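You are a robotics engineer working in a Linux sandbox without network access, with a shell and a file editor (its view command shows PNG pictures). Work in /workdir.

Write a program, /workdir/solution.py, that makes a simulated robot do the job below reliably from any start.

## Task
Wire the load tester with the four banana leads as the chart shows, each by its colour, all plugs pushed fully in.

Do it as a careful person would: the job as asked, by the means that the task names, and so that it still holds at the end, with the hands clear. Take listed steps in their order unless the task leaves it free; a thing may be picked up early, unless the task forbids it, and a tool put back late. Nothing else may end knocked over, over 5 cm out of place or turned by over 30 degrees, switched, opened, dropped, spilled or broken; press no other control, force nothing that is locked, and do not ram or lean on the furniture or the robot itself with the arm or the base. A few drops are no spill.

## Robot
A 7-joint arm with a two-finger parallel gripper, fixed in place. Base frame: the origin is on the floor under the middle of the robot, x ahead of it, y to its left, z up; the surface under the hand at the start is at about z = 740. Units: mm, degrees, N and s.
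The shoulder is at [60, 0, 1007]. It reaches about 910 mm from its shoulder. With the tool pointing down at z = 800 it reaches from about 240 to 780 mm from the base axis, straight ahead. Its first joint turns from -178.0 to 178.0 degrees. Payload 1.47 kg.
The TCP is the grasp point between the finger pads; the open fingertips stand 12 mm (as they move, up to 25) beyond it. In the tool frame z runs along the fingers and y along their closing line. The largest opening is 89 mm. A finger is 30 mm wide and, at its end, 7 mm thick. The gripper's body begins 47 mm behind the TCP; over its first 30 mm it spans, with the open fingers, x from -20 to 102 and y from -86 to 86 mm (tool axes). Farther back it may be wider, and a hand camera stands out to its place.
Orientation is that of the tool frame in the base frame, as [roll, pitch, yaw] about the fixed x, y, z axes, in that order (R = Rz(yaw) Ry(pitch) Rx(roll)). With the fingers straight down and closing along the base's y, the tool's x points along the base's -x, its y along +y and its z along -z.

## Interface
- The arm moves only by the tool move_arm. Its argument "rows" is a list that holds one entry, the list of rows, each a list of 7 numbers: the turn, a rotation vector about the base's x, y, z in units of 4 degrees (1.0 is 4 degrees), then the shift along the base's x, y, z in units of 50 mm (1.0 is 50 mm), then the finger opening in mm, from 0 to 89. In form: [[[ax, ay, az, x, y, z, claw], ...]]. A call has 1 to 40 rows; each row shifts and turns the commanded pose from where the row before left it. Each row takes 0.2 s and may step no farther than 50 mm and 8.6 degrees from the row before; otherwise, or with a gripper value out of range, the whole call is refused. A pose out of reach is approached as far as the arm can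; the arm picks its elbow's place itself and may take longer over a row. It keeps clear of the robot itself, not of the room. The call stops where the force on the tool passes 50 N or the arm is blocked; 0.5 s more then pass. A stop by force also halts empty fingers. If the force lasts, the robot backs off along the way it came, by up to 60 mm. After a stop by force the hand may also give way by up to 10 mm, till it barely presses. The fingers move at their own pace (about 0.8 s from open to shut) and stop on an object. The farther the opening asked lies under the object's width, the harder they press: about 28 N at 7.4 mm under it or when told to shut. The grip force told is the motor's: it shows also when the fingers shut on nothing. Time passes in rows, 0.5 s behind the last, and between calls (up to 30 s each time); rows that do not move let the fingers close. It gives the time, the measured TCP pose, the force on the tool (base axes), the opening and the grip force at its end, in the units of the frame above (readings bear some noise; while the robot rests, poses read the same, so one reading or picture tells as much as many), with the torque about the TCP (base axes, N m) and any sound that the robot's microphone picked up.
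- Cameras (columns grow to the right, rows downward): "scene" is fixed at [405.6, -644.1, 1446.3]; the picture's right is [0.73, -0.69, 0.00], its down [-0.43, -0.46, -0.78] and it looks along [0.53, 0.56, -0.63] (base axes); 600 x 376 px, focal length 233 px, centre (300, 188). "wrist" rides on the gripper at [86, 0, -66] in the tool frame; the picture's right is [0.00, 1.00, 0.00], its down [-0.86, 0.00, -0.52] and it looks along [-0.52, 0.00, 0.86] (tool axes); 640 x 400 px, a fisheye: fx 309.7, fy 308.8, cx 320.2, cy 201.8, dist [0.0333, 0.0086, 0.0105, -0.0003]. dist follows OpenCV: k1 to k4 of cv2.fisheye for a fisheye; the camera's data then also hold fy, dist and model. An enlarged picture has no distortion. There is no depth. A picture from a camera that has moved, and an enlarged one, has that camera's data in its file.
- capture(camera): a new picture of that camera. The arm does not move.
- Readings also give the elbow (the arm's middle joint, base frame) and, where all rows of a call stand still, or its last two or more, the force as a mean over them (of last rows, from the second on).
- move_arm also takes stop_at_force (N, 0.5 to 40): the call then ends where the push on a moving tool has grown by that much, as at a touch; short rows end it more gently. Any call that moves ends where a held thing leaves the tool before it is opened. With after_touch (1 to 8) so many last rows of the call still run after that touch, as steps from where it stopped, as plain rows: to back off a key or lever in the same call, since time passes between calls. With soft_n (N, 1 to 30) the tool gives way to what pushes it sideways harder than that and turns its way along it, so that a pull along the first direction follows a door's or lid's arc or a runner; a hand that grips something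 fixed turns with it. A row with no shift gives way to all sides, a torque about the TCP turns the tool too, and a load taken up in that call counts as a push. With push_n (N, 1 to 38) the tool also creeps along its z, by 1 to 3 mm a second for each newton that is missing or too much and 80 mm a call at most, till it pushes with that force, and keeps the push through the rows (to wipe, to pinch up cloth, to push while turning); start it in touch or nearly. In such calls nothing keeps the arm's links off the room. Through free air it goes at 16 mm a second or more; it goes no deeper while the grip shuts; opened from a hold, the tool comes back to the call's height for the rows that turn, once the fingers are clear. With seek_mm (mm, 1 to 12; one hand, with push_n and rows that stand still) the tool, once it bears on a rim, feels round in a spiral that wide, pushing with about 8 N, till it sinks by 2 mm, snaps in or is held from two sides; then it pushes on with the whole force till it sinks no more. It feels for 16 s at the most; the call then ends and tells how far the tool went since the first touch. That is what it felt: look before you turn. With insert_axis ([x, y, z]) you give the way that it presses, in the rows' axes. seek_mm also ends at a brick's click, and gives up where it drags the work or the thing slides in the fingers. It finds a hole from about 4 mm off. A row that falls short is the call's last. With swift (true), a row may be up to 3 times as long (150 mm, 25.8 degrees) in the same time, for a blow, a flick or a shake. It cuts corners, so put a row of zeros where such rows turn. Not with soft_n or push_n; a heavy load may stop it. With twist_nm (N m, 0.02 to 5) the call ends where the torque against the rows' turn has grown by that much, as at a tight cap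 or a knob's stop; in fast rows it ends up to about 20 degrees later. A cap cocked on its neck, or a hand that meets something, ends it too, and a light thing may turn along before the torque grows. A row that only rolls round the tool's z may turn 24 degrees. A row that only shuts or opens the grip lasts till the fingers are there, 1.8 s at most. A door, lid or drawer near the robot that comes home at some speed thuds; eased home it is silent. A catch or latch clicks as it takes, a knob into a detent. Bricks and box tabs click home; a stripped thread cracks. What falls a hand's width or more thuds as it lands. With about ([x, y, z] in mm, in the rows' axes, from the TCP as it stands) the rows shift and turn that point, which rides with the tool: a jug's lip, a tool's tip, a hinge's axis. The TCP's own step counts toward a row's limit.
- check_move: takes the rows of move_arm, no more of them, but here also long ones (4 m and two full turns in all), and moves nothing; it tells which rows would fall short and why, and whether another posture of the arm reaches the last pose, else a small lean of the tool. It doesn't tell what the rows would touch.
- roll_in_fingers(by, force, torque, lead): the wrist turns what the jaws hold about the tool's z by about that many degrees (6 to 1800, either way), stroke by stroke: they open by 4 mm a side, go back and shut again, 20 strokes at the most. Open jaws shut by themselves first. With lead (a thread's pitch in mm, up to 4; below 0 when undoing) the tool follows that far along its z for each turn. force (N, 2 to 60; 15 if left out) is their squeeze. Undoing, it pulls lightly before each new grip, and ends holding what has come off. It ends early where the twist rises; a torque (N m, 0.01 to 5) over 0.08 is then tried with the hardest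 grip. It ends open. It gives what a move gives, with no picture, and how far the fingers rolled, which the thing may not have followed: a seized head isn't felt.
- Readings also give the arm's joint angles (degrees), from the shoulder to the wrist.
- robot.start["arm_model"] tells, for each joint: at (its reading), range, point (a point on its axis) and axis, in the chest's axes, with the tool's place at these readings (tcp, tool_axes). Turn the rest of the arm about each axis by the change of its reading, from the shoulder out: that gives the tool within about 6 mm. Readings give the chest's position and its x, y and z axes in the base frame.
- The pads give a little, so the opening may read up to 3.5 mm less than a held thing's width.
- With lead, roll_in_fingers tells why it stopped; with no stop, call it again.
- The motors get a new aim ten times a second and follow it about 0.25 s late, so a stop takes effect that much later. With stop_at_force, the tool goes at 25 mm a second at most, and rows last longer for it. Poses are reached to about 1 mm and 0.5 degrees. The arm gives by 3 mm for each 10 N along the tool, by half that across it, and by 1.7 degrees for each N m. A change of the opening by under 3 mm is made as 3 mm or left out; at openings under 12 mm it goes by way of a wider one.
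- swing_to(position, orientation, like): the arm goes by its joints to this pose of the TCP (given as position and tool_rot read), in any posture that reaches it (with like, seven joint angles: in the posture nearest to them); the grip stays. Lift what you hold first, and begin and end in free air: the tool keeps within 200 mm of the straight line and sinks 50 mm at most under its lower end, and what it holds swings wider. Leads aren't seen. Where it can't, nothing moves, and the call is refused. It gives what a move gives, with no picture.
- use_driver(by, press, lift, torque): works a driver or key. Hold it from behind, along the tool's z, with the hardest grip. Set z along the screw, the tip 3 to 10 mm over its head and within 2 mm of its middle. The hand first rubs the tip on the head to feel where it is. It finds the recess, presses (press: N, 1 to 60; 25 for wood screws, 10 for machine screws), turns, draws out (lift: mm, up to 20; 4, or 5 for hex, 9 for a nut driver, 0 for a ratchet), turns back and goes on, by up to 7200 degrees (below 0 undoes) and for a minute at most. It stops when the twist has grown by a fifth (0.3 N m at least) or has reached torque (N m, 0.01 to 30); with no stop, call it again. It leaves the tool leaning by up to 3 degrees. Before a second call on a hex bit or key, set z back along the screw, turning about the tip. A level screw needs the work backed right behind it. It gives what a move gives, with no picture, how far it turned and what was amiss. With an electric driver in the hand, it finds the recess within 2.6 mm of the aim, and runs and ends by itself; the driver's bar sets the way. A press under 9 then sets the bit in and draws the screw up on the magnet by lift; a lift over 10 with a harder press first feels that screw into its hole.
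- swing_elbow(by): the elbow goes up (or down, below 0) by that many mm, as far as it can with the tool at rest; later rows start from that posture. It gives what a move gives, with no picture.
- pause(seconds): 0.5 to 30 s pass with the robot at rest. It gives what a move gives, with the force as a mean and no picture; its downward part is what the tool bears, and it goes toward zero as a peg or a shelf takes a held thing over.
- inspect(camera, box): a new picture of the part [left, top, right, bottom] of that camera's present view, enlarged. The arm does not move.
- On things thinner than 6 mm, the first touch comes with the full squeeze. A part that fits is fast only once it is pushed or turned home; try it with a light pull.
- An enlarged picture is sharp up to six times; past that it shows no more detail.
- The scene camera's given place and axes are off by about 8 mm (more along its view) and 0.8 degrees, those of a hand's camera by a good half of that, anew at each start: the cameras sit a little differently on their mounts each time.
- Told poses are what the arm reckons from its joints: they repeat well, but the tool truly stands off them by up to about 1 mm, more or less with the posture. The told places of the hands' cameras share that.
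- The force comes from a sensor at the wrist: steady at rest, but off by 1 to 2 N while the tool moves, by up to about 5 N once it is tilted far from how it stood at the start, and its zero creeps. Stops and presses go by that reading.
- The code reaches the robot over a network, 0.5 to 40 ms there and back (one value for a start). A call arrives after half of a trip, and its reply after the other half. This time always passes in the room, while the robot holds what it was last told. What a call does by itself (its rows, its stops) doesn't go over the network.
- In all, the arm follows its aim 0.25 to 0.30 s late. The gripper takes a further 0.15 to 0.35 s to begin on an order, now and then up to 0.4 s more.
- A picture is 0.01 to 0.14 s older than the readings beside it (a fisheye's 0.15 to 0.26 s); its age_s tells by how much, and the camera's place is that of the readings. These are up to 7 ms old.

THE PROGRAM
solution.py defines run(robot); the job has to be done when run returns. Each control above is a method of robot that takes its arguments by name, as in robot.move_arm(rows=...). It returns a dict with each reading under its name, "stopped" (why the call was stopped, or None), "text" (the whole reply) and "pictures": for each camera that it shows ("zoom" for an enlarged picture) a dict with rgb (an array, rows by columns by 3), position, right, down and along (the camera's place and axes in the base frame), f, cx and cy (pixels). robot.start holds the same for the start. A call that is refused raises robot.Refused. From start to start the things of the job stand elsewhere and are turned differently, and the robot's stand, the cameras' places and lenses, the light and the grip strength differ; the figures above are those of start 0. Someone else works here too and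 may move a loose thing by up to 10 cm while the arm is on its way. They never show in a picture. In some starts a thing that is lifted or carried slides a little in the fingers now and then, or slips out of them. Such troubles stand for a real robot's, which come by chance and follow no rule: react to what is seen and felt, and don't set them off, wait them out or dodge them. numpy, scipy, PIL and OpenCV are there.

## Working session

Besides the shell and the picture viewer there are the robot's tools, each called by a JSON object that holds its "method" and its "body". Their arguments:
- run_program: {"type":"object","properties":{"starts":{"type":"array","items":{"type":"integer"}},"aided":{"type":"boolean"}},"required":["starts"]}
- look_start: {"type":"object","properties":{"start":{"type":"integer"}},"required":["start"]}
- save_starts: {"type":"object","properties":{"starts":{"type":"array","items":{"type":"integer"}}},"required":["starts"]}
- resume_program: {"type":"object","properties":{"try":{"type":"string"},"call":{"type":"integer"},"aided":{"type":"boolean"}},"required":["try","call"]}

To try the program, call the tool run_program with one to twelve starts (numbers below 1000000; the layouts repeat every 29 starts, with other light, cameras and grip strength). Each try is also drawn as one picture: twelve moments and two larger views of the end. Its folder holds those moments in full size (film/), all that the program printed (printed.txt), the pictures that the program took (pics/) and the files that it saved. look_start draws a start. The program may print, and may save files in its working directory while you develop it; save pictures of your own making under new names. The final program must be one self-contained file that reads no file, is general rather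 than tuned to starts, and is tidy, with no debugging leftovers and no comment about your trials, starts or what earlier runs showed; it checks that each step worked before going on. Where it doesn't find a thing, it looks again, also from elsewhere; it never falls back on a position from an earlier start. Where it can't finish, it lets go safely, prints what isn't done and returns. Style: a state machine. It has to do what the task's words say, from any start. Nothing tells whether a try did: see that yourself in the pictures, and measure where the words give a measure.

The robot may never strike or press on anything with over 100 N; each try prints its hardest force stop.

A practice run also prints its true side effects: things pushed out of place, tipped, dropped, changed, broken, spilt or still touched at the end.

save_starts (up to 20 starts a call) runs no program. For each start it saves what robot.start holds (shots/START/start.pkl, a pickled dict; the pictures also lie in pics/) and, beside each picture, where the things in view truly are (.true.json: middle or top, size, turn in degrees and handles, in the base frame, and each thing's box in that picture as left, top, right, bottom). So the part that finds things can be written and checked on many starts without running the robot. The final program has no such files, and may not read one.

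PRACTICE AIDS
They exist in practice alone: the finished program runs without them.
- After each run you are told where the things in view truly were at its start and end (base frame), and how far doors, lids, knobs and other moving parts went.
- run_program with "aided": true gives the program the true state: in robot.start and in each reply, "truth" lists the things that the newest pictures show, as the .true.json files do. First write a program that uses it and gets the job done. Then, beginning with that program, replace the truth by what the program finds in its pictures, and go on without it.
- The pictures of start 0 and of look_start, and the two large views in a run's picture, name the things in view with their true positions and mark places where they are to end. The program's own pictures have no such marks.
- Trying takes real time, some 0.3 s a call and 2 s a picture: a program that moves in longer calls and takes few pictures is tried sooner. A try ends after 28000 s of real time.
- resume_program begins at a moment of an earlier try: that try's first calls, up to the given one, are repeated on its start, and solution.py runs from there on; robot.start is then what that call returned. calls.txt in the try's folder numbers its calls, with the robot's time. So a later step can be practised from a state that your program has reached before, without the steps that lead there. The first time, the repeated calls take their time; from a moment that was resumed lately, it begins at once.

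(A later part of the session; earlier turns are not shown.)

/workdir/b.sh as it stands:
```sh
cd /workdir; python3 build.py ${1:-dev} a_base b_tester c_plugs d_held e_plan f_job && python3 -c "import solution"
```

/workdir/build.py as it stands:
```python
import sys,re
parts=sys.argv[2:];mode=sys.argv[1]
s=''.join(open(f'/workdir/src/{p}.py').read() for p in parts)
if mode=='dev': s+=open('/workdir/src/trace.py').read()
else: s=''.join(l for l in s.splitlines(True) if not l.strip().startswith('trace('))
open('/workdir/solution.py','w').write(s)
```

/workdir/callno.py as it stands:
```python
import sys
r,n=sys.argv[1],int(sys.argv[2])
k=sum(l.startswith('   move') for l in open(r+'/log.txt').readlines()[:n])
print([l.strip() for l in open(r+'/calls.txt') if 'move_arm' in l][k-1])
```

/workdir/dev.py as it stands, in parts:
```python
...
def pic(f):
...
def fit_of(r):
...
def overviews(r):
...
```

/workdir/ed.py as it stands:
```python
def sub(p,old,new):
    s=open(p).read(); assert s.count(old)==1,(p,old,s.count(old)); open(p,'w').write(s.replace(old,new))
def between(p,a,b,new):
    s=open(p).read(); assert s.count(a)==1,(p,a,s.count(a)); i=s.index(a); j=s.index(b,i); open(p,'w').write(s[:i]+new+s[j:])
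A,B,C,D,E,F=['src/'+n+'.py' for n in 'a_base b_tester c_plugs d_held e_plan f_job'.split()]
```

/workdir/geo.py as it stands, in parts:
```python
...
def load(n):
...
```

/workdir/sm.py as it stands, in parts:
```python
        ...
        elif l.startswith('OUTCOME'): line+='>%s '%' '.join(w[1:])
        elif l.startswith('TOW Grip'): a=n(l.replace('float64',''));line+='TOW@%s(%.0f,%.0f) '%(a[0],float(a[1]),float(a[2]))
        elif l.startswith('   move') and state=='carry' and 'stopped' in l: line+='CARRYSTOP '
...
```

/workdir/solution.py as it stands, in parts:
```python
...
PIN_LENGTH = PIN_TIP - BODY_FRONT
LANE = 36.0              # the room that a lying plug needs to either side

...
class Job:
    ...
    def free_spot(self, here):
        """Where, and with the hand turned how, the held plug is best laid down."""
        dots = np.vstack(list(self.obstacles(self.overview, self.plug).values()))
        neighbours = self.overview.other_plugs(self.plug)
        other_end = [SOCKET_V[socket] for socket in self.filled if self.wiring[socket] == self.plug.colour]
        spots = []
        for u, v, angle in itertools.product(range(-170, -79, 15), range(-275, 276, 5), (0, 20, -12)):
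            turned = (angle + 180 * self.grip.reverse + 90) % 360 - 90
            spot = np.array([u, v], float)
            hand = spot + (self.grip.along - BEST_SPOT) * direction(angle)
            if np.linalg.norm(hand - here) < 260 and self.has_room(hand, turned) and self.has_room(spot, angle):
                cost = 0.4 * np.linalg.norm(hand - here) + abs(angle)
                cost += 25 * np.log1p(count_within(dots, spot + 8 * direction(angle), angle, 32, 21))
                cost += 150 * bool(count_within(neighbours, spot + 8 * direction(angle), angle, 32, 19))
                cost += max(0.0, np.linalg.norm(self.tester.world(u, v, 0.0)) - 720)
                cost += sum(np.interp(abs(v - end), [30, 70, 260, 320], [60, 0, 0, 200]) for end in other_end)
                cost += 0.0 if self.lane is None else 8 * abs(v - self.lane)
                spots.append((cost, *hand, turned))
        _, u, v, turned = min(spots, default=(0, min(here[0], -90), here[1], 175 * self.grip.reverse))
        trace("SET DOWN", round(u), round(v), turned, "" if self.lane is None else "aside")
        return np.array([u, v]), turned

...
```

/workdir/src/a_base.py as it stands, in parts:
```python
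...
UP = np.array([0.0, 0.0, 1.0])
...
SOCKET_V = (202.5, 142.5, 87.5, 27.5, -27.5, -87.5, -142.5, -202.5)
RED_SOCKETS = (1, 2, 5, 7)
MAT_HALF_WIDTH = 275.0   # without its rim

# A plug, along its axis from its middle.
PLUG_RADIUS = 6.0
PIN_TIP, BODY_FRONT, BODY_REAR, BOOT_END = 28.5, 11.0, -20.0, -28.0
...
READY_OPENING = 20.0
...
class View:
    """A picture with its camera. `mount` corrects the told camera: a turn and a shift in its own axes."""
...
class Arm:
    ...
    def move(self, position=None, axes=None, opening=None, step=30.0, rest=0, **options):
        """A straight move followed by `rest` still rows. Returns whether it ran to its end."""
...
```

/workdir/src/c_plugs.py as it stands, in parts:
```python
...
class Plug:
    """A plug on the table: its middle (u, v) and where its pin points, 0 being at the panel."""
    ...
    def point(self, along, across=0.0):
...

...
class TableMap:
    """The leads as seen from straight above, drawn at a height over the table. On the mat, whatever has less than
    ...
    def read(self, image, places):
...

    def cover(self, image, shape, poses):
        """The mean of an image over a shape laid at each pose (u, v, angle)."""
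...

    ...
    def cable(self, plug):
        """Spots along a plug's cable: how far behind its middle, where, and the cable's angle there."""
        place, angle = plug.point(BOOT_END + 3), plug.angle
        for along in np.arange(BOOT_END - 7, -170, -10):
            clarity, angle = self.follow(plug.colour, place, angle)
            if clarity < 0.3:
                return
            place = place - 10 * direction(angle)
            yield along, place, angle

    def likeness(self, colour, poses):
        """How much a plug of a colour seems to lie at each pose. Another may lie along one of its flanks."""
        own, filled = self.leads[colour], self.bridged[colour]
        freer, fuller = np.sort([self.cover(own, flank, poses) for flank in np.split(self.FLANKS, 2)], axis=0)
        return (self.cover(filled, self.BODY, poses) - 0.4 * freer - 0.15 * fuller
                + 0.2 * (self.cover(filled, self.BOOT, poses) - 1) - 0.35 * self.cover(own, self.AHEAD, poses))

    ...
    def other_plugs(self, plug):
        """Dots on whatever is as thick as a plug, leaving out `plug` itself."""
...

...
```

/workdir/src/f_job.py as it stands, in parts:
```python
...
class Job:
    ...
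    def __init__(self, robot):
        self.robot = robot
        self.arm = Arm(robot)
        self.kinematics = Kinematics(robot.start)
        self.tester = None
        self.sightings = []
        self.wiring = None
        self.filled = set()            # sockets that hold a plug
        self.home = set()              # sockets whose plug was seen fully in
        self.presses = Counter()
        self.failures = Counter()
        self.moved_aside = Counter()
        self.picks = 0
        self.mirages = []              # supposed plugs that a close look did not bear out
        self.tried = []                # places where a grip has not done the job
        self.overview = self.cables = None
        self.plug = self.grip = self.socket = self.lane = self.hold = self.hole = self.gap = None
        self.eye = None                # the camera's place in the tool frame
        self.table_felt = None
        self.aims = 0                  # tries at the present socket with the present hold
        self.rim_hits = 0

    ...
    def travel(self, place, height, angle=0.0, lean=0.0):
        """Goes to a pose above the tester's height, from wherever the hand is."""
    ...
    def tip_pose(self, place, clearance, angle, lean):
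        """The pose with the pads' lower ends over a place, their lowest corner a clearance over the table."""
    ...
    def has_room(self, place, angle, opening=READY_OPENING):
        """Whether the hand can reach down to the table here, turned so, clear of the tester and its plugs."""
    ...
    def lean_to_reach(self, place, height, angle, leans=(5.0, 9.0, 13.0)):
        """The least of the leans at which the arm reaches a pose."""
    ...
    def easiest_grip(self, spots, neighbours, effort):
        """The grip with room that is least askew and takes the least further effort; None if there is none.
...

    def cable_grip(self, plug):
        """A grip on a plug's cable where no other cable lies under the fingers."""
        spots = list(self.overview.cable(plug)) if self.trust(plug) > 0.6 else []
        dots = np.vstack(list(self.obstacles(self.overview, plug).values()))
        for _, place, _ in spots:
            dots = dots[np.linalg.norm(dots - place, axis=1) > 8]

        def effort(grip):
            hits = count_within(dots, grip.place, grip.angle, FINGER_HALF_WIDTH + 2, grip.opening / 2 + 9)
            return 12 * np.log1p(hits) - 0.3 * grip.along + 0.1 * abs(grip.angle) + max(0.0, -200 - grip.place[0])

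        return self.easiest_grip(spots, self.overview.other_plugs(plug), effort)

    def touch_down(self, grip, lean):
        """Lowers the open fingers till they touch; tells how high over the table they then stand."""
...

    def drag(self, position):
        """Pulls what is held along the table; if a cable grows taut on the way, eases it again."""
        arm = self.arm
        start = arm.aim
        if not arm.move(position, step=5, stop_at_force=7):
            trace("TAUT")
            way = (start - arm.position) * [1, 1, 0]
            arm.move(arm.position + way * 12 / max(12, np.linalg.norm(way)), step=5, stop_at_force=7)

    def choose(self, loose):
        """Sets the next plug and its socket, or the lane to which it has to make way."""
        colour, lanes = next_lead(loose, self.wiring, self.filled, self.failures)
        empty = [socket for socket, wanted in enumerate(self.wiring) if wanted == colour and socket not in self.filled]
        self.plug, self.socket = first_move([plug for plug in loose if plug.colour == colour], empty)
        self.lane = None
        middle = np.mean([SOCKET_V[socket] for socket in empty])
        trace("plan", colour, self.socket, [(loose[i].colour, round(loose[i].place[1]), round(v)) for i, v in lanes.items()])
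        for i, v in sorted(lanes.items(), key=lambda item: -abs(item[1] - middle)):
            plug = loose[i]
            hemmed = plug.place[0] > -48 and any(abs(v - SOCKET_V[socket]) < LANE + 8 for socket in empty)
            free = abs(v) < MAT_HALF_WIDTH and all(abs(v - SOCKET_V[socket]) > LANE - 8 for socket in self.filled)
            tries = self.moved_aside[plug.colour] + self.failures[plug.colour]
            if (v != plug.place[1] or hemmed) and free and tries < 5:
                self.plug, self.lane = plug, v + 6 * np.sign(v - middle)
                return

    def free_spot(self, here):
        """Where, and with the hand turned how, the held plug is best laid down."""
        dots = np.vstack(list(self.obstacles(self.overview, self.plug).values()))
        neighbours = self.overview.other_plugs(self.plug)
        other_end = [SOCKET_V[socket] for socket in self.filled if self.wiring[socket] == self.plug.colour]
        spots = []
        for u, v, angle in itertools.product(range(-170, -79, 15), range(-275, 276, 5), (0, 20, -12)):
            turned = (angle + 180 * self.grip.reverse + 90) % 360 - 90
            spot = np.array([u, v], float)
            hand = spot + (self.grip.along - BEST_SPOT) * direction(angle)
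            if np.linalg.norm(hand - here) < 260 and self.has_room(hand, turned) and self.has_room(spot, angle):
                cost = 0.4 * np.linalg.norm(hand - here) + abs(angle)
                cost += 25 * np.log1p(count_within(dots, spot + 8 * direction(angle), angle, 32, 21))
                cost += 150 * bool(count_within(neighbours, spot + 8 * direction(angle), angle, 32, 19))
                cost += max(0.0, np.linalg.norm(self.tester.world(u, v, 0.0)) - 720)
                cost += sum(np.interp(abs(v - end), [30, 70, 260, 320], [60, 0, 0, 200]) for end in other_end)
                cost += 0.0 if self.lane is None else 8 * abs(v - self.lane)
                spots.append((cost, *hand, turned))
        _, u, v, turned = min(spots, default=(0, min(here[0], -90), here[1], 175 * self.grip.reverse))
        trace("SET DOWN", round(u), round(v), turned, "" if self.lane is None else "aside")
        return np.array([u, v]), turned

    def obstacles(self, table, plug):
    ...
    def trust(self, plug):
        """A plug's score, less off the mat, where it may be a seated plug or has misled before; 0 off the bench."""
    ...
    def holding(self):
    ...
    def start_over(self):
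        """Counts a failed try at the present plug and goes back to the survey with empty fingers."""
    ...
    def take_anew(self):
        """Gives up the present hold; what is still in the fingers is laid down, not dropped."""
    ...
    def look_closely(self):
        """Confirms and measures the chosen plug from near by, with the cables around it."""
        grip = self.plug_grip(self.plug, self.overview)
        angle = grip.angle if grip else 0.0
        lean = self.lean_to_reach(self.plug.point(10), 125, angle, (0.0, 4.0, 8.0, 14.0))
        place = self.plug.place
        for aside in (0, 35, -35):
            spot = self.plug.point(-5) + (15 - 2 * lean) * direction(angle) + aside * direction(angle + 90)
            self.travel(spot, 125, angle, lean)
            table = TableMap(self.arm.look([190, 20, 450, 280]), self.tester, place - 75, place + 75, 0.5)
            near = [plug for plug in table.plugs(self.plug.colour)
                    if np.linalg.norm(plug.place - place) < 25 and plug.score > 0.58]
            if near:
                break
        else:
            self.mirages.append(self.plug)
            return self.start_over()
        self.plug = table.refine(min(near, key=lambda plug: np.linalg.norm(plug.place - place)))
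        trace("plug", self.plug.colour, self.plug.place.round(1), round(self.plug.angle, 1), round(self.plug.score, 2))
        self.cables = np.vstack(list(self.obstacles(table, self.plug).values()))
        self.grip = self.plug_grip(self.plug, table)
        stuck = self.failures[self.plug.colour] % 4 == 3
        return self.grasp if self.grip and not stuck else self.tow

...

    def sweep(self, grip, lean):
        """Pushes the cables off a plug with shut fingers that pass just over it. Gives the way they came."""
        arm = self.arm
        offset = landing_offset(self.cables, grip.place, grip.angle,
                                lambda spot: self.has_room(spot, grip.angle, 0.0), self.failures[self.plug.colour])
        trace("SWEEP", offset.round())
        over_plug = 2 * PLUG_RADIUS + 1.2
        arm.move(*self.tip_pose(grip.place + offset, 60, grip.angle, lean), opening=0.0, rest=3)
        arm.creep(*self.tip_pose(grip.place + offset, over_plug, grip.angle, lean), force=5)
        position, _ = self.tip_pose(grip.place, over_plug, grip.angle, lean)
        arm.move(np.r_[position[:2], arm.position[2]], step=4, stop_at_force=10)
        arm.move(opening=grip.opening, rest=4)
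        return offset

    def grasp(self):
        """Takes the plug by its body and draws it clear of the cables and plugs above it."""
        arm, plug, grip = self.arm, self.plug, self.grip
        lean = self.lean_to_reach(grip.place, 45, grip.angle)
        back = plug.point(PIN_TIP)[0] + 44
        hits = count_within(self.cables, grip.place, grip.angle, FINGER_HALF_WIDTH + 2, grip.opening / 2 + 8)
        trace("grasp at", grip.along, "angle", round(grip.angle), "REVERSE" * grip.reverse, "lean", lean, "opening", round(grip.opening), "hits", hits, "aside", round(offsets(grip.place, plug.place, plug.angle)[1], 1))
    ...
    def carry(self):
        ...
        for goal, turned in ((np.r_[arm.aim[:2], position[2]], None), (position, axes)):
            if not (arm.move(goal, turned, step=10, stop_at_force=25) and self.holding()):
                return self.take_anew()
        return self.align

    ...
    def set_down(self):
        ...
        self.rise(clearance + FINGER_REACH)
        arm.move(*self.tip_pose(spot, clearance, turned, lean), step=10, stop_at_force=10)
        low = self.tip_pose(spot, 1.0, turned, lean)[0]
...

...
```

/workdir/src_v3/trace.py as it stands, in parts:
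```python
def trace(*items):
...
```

View /workdir/v/x1.png

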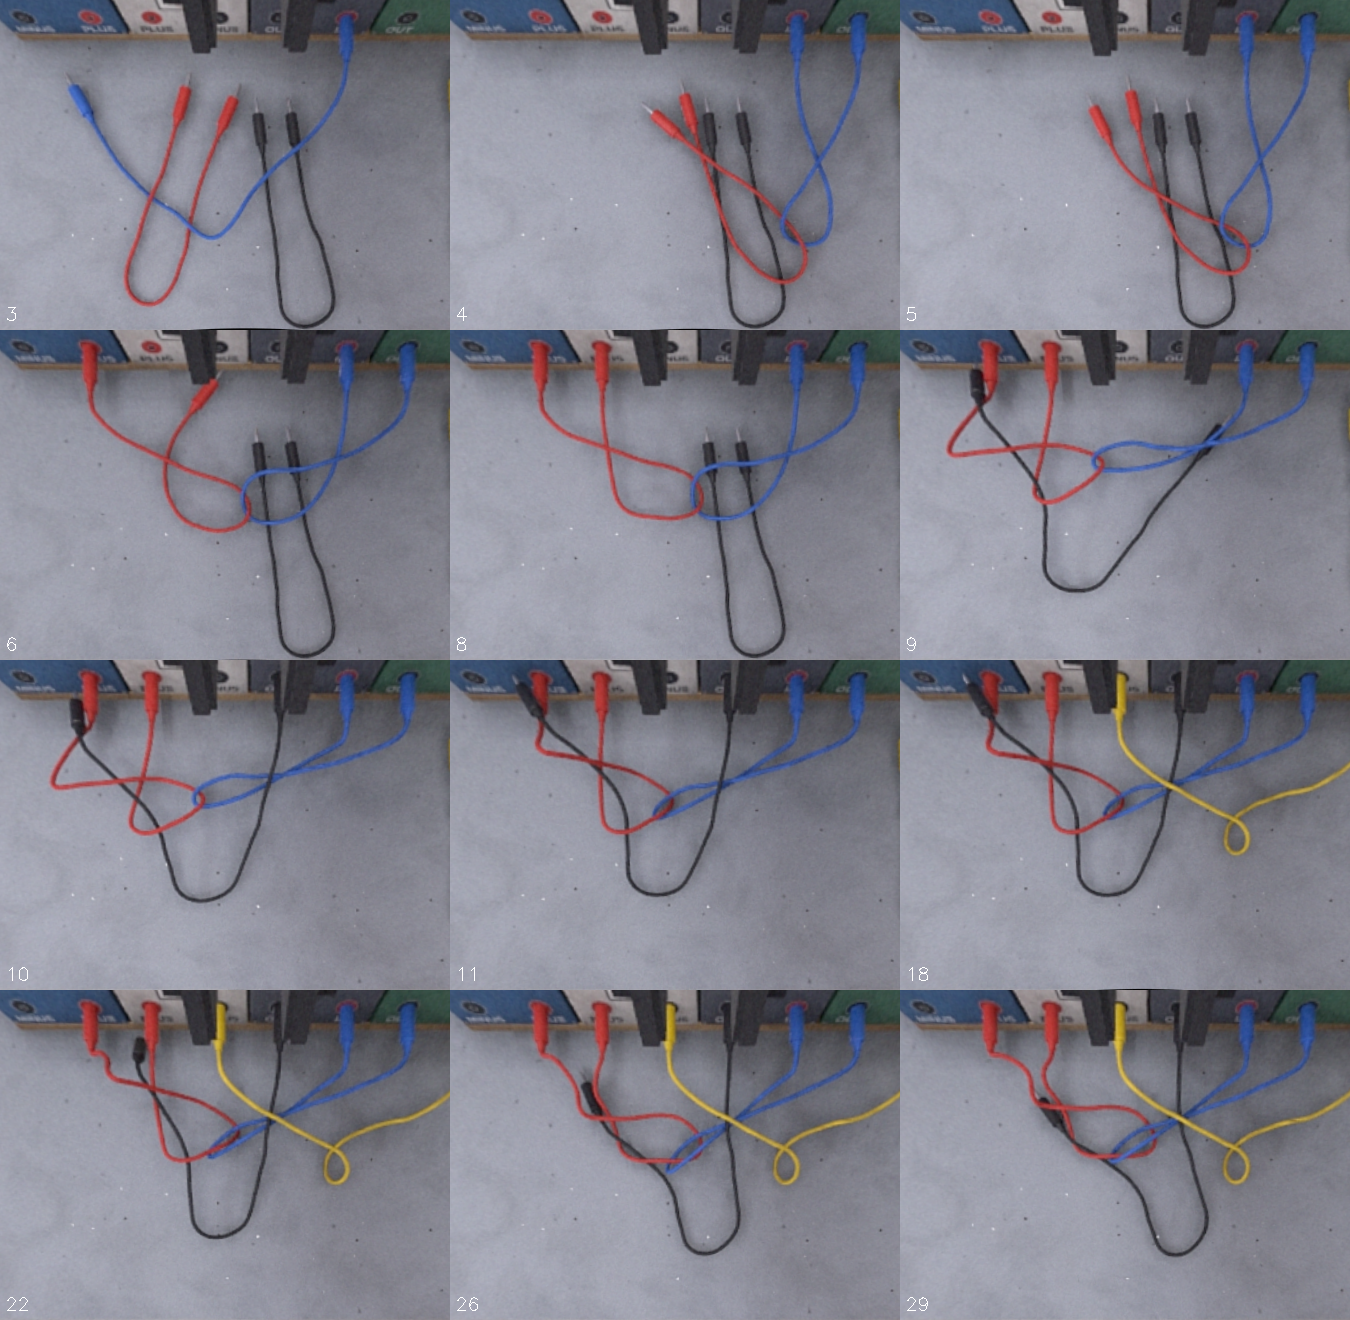

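View /workdir/v/x.png

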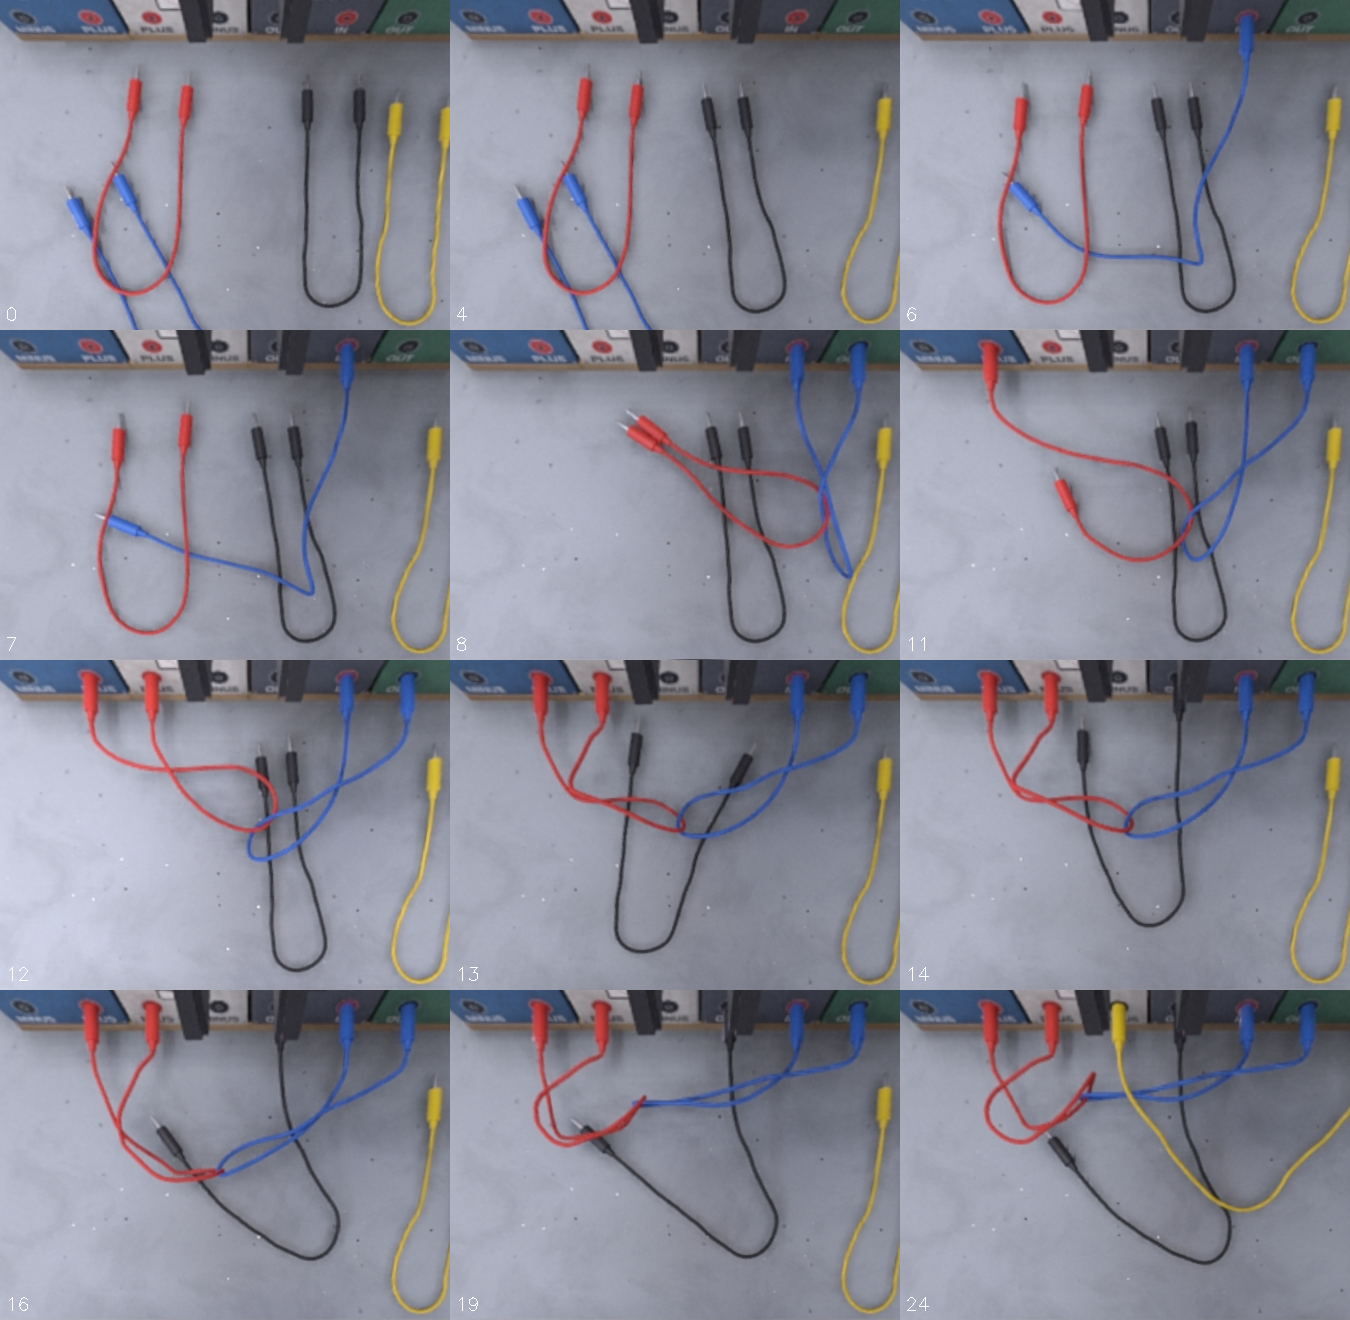

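```bash
cd /workdir && rm -rf src_v4 && cp -r src src_v4 && cat > p5.py <<'E'
from ed import *
sub(C,'''    def likeness(self''','''    def crossings(self, plug):
        """Where along a plug and its cable another lead lies over it, the farthest first."""
        spots = [(along, plug.point(along), plug.angle) for along in (BODY_FRONT - 2, BOOT_END + 3)]
        alongs, places, angles = map(np.array, zip(*spots, *self.cable(plug)))
        steps = np.arange(alongs[-1], alongs[0])
        poses = np.transpose([np.interp(-steps, -alongs, values) for values in (*places.T, angles)])
        own = np.max([self.cover(self.leads[plug.colour], np.array([[0, side]]), poses) for side in (-1, 0, 1)], 0)
        return steps[self.read(self.any_lead, poses[:, :2]) - own > 0.6]

    def likeness(self''')
sub(C,'np.arange(BOOT_END - 7, -170, -10)','np.arange(BOOT_END - 7, -230, -10)')
E
python3 p5.py; sh b.sh; cat > t20.py <<'E'
from dev import *
import sys
for r in sys.argv[1:]:
    t,mount=fit_of(r);O=overviews(r);P=[np.array(json.load(open(f[:-4]+'.json'))['position']) for f in O]
    F=[f for f,p in zip(O,P) if np.linalg.norm(p-P[0])<10];k=-1;out=[];n=lambda s:list(map(float,re.findall(r'-?\d+\.?\d*',s)))
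    for l in open(r+'/log.txt'):
        if l.startswith('loose'): k+=1
        elif l.startswith('plan'): so=int(l.split()[2]);co=l.split()[1]
        elif l.startswith('plug ') and k<len(F):
            a=n(l);c=l.split()[1];m=TableMap(View(pic(F[k]),mount),t,(-400,-400),(30,400),1.0,dark=.6)
            p=Plug(c,np.array(a[:2]),a[2],1);x=m.crossings(p)
            if len(x): out.append('%d:%s(%.0f,%.0f) dv%s %s end%.0f'%(k,c[:3],*a[:2],round(SOCKET_V[so]-a[1]) if c==co else 'P',[int(v) for i,v in enumerate(x) if i==0 or v-x[i-1]>1.5],list(m.cable(p))[-1][0] if list(m.cable(p)) else 0))
    print(r[5:],' | '.join(out))
E
(python3 t20.py runs/023_start{42,37,29,31,33,36} runs/020_* > v/a.txt & python3 t20.py runs/023_start{38,46} runs/021_start{1,11,12,14,15,18,39} runs/022_start13 > v/b.txt; wait); cat v/a.txt v/b.txt
```

```text
023_start42 3:blu(-56,171) dv-314 [-127] end-225 | 4:red(-81,38) dv104 [-158] end-225 | 5:red(-76,52) dv90 [-172] end-225 | 8:bla(-84,-10) dv212 [-69, -16] end-225 | 9:bla(-66,-65) dv38 [-15] end-225 | 10:bla(-18,153) dv49 [2] end0 | 21:bla(-18,146) dv57 [-142, -61] end-225 | 22:bla(-20,106) dv97 [-123, -44] end-225 | 23:bla(-64,104) dv98 [-86, -42, -1] end-225 | 24:bla(-60,85) dv117 [-91, -48, -33, -15] end-225 | 25:bla(-68,123) dv80 [-95, -31, 0] end-225 | 26:bla(-62,109) dv94 [-95, -32] end-225 | 27:bla(-82,103) dv100 [-74, -12] end-225 | 28:bla(-81,102) dv101 [-102, -75, -11] end-225 | 29:bla(-78,102) dv100 [-76, -2] end-225 | 30:bla(-89,107) dv95 [-126, 8] end-225 | 31:bla(-112,141) dv62 [-137] end-225
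023_start37 4:blu(-169,174) dv-261 [-95, -46] end-135 | 6:blu(-153,130) dv-272 [-92] end-195 | 7:blu(-155,130) dv-273 [-75] end-195 | 11:red(-121,86) dv1 [-183] end-225 | 12:bla(-67,-12) dv215 [-94, -60, -53, -16] end-225 | 13:bla(-64,-44) dv17 [-85, -34] end-225 | 14:bla(-42,66) dv136 [-84, -60] end-225 | 15:bla(-24,67) dv135 [-103, -88] end-225 | 16:bla(-107,83) dv119 [-55] end-225 | 17:bla(-72,128) dv74 [-38] end-225 | 18:bla(-108,104) dv99 [7] end-225 | 19:bla(-106,108) dv94 [-4] end-225 | 20:bla(-70,159) dv44 [-56, -45] end-225 | 23:bla(-79,110) dv93 [-22] end-225
023_start29 
023_start31 
023_start33 
023_start36 10:yel(-128,-188) dv215 [-44] end-165
020_start16 11:bla(-48,-46) dv249 [-77] end-225
020_start3 6:blu(-80,194) dv-282 [-215] end-225 | 7:red(-78,42) dvP [-128] end-205 | 8:red(-82,8) dvP [-129] end-225 | 9:blu(-63,130) dv-273 [-225] end-225 | 14:yel(-68,-186) dv213 [-135, -128] end-225 | 15:yel(-87,-224) dv22 [-139] end-225
020_start5 10:yel(-114,-184) dv212 [-83] end-195
020_start6 
023_start38 4:blu(-160,97) dv-239 [-70] end-205 | 6:red(-60,94) dv-7 [-176] end-225 | 7:bla(-63,-4) dv206 [-94, -43] end-225 | 8:bla(-52,-62) dv35 [-88, -37] end-225
023_start46 6:blu(-65,121) dv-264 [-225] end-225 | 12:yel(-75,-220) dv18 [-152] end-225
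021_start1 
021_start11 8:bla(-100,-38) dv11 [-224] end-225 | 10:yel(-89,-247) dv44 [-175] end-175
021_start12 1:bla(-104,-24) dvP [-164] end-195 | 7:red(-93,18) dv69 [-167] end-225 | 8:bla(-89,-26) dv229 [-197, -176] end-225 | 10:yel(-112,-186) dv213 [-89] end-185 | 11:yel(-102,-224) dv21 [-126, -101] end-225
021_start14 11:yel(-100,-215) dv13 [-125] end-125
021_start15 
021_start18 0:blu(-81,218) dv-306 [-187] end-225 | 1:blu(-57,155) dv-298 [-225] end-225 | 6:bla(-106,-50) dv22 [-206] end-225
021_start39 0:yel(-130,-188) dvP [-158] end-165 | 1:yel(-96,-138) dvP [-112] end-195
022_start13 0:red(-143,-19) dv162 [-145] end-145 | 1:red(-137,-19) dv162 [-148] end-225 | 3:red(-160,14) dv129 [-151] end-225 | 5:red(-134,36) dv51 [-225, -207] end-225 | 6:bla(-83,-6) dv208 [-40, -34, -13, -6] end-225 | 7:bla(-96,-43) dv15 [6] end-195
```

```bash
cd /workdir && n=$(grep -n "SET DOWN -80 180" runs/023_start42/log.txt | cut -d: -f1); sed -n "$((n-9)),$((n+14))p" runs/023_start42/log.txt | cut -c1-200; grep -n "^loose" runs/023_start42/log.txt | cut -d: -f1 | head -10 | tr '\n' ' '; echo; grep -n "^loose" runs/023_start37/log.txt | cut -d: -f1 | head -14 | tr '\n' ' '
```

```text
   move [453.9 278.7 762.2] err [0.1 0.2 4.4] [0.1 0.  0. ] F [0.4 0.6 0.4] w 20.0 J [-22.2  27.1 146.6] stopped in row 10: the force on the tool changed by as much as was ask 
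stand 0.0
   move [454.  278.9 767.6] err [-0.2 -0.1 -0.3] [0.1 0.  0. ] F [ 0.4  0.1 -0.2] w 20.0 J [-22.2  27.1 146.6]  
   move [454.  278.9 767.6] err [-0.1 -0.1 -0.3] [0.1 0.  0. ] F [ 0.66  0.28 -0.28] w 12.1 J [-22.2  27.1 146.6]  
   move [437.6 260.1 775.6] err [ 0.4  0.3 -0.4] [ 0.1 -0.1 -0. ] F [ 2.   0.8 -0.2] w 12.1 J [-23.8  26.  147. ]  
== carry
   move [437.6 260.1 825.3] err [ 0.5 -0.2 -1.1] [0.1 0.  0. ] F [ 1.7  0.6 -1.3] w 12.1 J [-27.5  33.2 153.1]  
   move [318.1 446.  825.3] err [15.2 -7.3 -2. ] [-0.4 -1.6 -1.1] F [22.8 -7.4 -6. ] w 12.1 J [-50.8  39.2 175.5] fell short 
== set_down
SET DOWN -80 180 0 
   move [328.1 424.2 821.6] err [2.1 2.8 1.3] [ 0.3 -0.6 -0.4] F [27.8 -2.2 -7. ] w 12.1 J [-54.4  39.2 171.6]  
   move [328.1 424.2 767.6] err [ 6.1  2.2 47.4] [ 0.3 -1.  -0.5] F [ 7.8 -0.4 -1.6] w 12.1 J [-53.1  38.  170.7] stopped in row 5: the force on the tool changed by as much as was aske 
   move [328.1 424.2 767.6] err [ 7.   1.2 37.6] [ 0.4 -1.3 -0.7] F [ 3.9 -0.1 -0.2] w 12.1 J [-51.6  36.4 169.8] stopped in row 5: the force on the tool changed by as much as was aske 
   move [335.1 425.4 806.2] err [-0.6  0.8 -0.6] [ 0.1 -0.2 -0. ] F [ 3.66 -0.45 -0.43] w 20.9 J [-51.7  36.3 170.1]  
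== survey
   move [334.5 426.2 860. ] err [  1.   -1.3 -31.9] [ 0.1 -0.8 -0.3] F [ 5.7 -0.2 -2.4] w 20.9 J [-59.8  39.8 169.8] stopped in row 7: the force on the tool changed by as much as was aske 
HOOKED
   move [346.8 436.3 828.1] err [-2.4  1.4  0. ] [-0.3  1.   0.6] F [ 2.  -0.7 -1. ] w 20.5 J [-57.1  42.7 168.4]  
   move [344.4 437.7 860. ] err [  0.6  -0.9 -19.5] [-0.4  0.7  0.3] F [ 3.3 -0.7 -2.5] w 20.9 J [-59.   43.7 170. ] stopped in row 5: the force on the tool changed by as much as was aske 
HOOKED
   move [345.6 437.4 840.5] err [-0.9 -0.1  0.3] [ 0.  -0.  -0.1] F [ 3.6 -1.2 -2.3] w 20.9 J [-59.   43.8 170.1]  
   move [344.7 437.3 860. ] err [  1.3  -0.4 -13.9] [-0.1 -0.2 -0. ] F [ 5.  -1.1 -4.1] w 20.5 J [-59.8  44.3 170.5] stopped in row 4: the force on the tool changed by as much as was aske 
HOOKED
   move [346.1 437.  846.1] err [-0.8  0.5 -0.7] [0.1 0.1 0. ] F [ 5.4 -1.1 -4.1] w 20.5 J [-59.6  44.3 170.6]  
47 72 96 166 239 266 337 375 445 500 
47 70 97 120 144 178 253 276 350 377 410 483 547 592 
```

```bash
cd /workdir && cat > p6.py <<'E'
from ed import *
sub(F,'''        self.moved_aside = Counter()
''','''        self.moved_aside = Counter()
        self.drawn_out = Counter()
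''')
sub(F,'''        self.eye = None  ''','''        self.crossing = None           # where along the plug or its cable another lead lies over it
        self.eye = None  ''')
between(F,'''    def cable_grip(self''','''        dots = np.vstack(list(self.obstacles(self.overview, plug)''','''    def cable_grip(self, plug, behind=0.0):
        """A grip on a plug's cable, behind a place along it, where no other cable lies under the fingers."""
        spots = list(self.overview.cable(plug)) if self.trust(plug) > 0.6 else []
''')
sub(F,'''        return self.easiest_grip(spots, self.overview.other_plugs(plug), effort)
''','''        spots = [(along, place, angle) for along, place, angle in spots if along < behind and place[0] > FAR_BACK]
        return self.easiest_grip(spots, self.overview.other_plugs(plug), effort)
''')
sub(A,'''MAT_HALF_WIDTH = 275.0   # without its rim
''','''MAT_HALF_WIDTH = 275.0   # without its rim
FAR_BACK = -256.0        # the least u at which the hand works
''')
between(F,'''    def drag(self''','''    def choose(self''','''    def drag(self, position, axes=None, force=7):
        """Moves what is held; if a cable grows taut on the way, eases it again. Returns whether it got there."""
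        arm = self.arm
        start = arm.aim
        if arm.move(position, axes, step=10, stop_at_force=force):
            return True
        trace("TAUT")
        way = start - arm.position
        arm.move(arm.position + way * min(1.0, 2 * force / max(1.0, np.linalg.norm(way))), step=5)
        return False

    def tow(self, grip, distance):
        """Draws the plug along by its cable, by a distance or as far as the bench allows."""
        arm = self.arm
        goals = np.array(list(itertools.product(np.arange(FAR_BACK, max(grip.place[0], -200), 5), range(-275, 276, 5))))
        gain = np.linalg.norm(goals - self.plug.place, axis=1) + grip.along
        merit = np.minimum(gain, distance) - 0.4 * np.linalg.norm(goals - grip.place, axis=1) - 0.15 * goals[:, 0]
        goal = next((goal for goal in goals[np.argsort(-merit)] if self.has_room(goal, grip.angle)), grip.place)
        trace("TOW", grip, round(distance), goal)
        self.tried.append(grip.place)
        lean = self.lean_to_reach(grip.place, 45, grip.angle)
        self.travel(grip.place, 125, grip.angle, lean)
        arm.move(*self.tip_pose(grip.place, 52, grip.angle, lean), opening=grip.opening)
        if self.touch_down(grip, lean) < 5.5:
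            arm.move(opening=0.0, rest=3)
            trace("TOW width", arm.width)
            arm.move(arm.aim + 12 * UP)
            self.drag(self.tip_pose(goal, 14, grip.angle, lean)[0])
            arm.move(opening=READY_OPENING, rest=4)

''')
between(F,'''        stuck = self.failures''','''    def sweep(self''','''        self.crossing = min((along for along in self.overview.crossings(self.plug) if along > -150), default=None)
        way = abs((SOCKET_V[self.socket] if self.lane is None else self.lane) - self.plug.place[1])
        if self.crossing is not None and way > 70 and self.drawn_out[self.plug.colour] < 5:
            return self.draw_out
        return self.grasp

    def draw_out(self):
        """Pulls the plug out from under another lead, which would catch it on its way."""
        grip = self.cable_grip(self.plug, behind=self.crossing - 20)
        if not grip:
            return self.grasp
        self.drawn_out[self.plug.colour] += 1
        self.tow(grip, PIN_TIP - self.crossing + 15)
        return self.survey

    def draw_free(self):
        """Pulls a plug that the fingers cannot get at into the open."""
        grip = self.cable_grip(self.plug)
        if grip:
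            self.tow(grip, 45)
        return self.start_over()

''')
sub(F,'''        arm, plug, grip = self.arm, self.plug, self.grip
''','''        arm, plug, grip = self.arm, self.plug, self.grip
        if not grip or self.failures[plug.colour] % 4 == 3:
            return self.draw_free
''')
sub(F,'''            if not (arm.move(goal, turned, step=10, stop_at_force=25) and self.holding()):
                return self.take_anew()''','''            if not self.drag(goal, turned, force=18):
                self.crossing = 0.0
                return self.take_anew()
            if not self.holding():
                return self.take_anew()''')
sub(F,'''    def free_spot(self, here):
        """Where, and with the hand turned how, the held plug is best laid down."""
''','''    def free_spot(self, here):
        """Where, and with the hand turned how, the held plug is best laid down. One whose cable is caught under
        another lead stays near the place that it came from."""
        here, farthest = (here, 260) if self.crossing is None else (self.grip.place, 75)
''')
sub(F,'np.linalg.norm(hand - here) < 260','np.linalg.norm(hand - here) < farthest')
sub(F,'''        arm.move(*self.tip_pose(spot, clearance, turned, lean), step=10, stop_at_force=10)''','''        self.drag(*self.tip_pose(spot, clearance, turned, lean), force=10)''')
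E
python3 p6.py; sh b.sh; python3 lint.py; python3 - <<'E'
import re
s=open('sm.py').read()
s=s.replace("""line+='TOW@%s(%.0f,%.0f) '%(a[0],float(a[1]),float(a[2]))""","""line+='TOW@%s(%.0f,%.0f) by%s>(%s,%s) '%(a[0],float(a[1]),float(a[2]),*a[-3:])""")
open('sm.py','w').write(s)
E
python3 rs.py runs/023_start42 166 24
```

```text
long lines: []
90 151.2 s move_arm
{5} loose [('yellow', [-50.0, -207.0], 1, 1.0), ('black', [-85.0
```

{"method": "resume_program", "body": {"try": "023_start42", "call": 90}}

```text
start 42: the program ran to its end; ended at 683 s after 368 calls; force stops 0; side effects: none; picture: runs/024_start42/film.png
truly, at the start (base frame, mm): blue banana lead middle [264.0, 344.0, 745.0]; blue banana plug middle [295.0, 466.0, 746.0], turned 153.0 degrees; blue banana plug middle [342.0, 442.0, 746.0], turned 152.0 degrees; red banana lead middle [325.0, 287.0, 744.0]; red banana plug middle [420.0, 359.0, 746.0], turned 116.0 degrees; red banana plug middle [451.0, 321.0, 746.0], turned 112.0 degrees; black banana lead middle [428.0, 156.0, 743.0]; black banana plug middle [499.0, 258.0, 746.0], turned 133.0 degrees; black banana plug middle [534.0, 220.0, 746.0], turned 133.0 degrees; yellow banana lead middle [561.0, 66.0, 743.0]; yellow banana plug middle [625.0, 174.0, 746.0], turned 137.0 degrees; yellow banana plug middle [663.0, 139.0, 746.0], turned 137.0 degrees; red scrap tray middle [660.0, -47.0, 755.0], turned -45.0 degrees
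truly, at the end (base frame, mm): blue banana lead middle [499.0, 191.0, 768.0]; blue banana plug middle [568.0, 286.0, 780.0], turned 135.0 degrees; blue banana plug middle [607.0, 247.0, 780.0], turned -46.0 degrees; red banana lead middle [336.0, 349.0, 760.0]; red banana plug middle [406.0, 449.0, 780.0], turned 135.0 degrees; red banana plug middle [444.0, 410.0, 780.0], turned 135.0 degrees; black banana lead middle [368.0, 335.0, 764.0]; black banana plug middle [363.0, 491.0, 780.0], turned 135.0 degrees; black banana plug middle [526.0, 328.0, 780.0], turned 135.0 degrees; yellow banana lead middle [503.0, 214.0, 772.0]; yellow banana plug middle [649.0, 205.0, 780.0], turned 135.0 degrees; yellow banana plug middle [487.0, 367.0, 780.0], turned 135.0 degrees; wiring chart middle [653.0, 476.0, 873.0], turned -45.0 degrees
All eight plugs are fully in.
```

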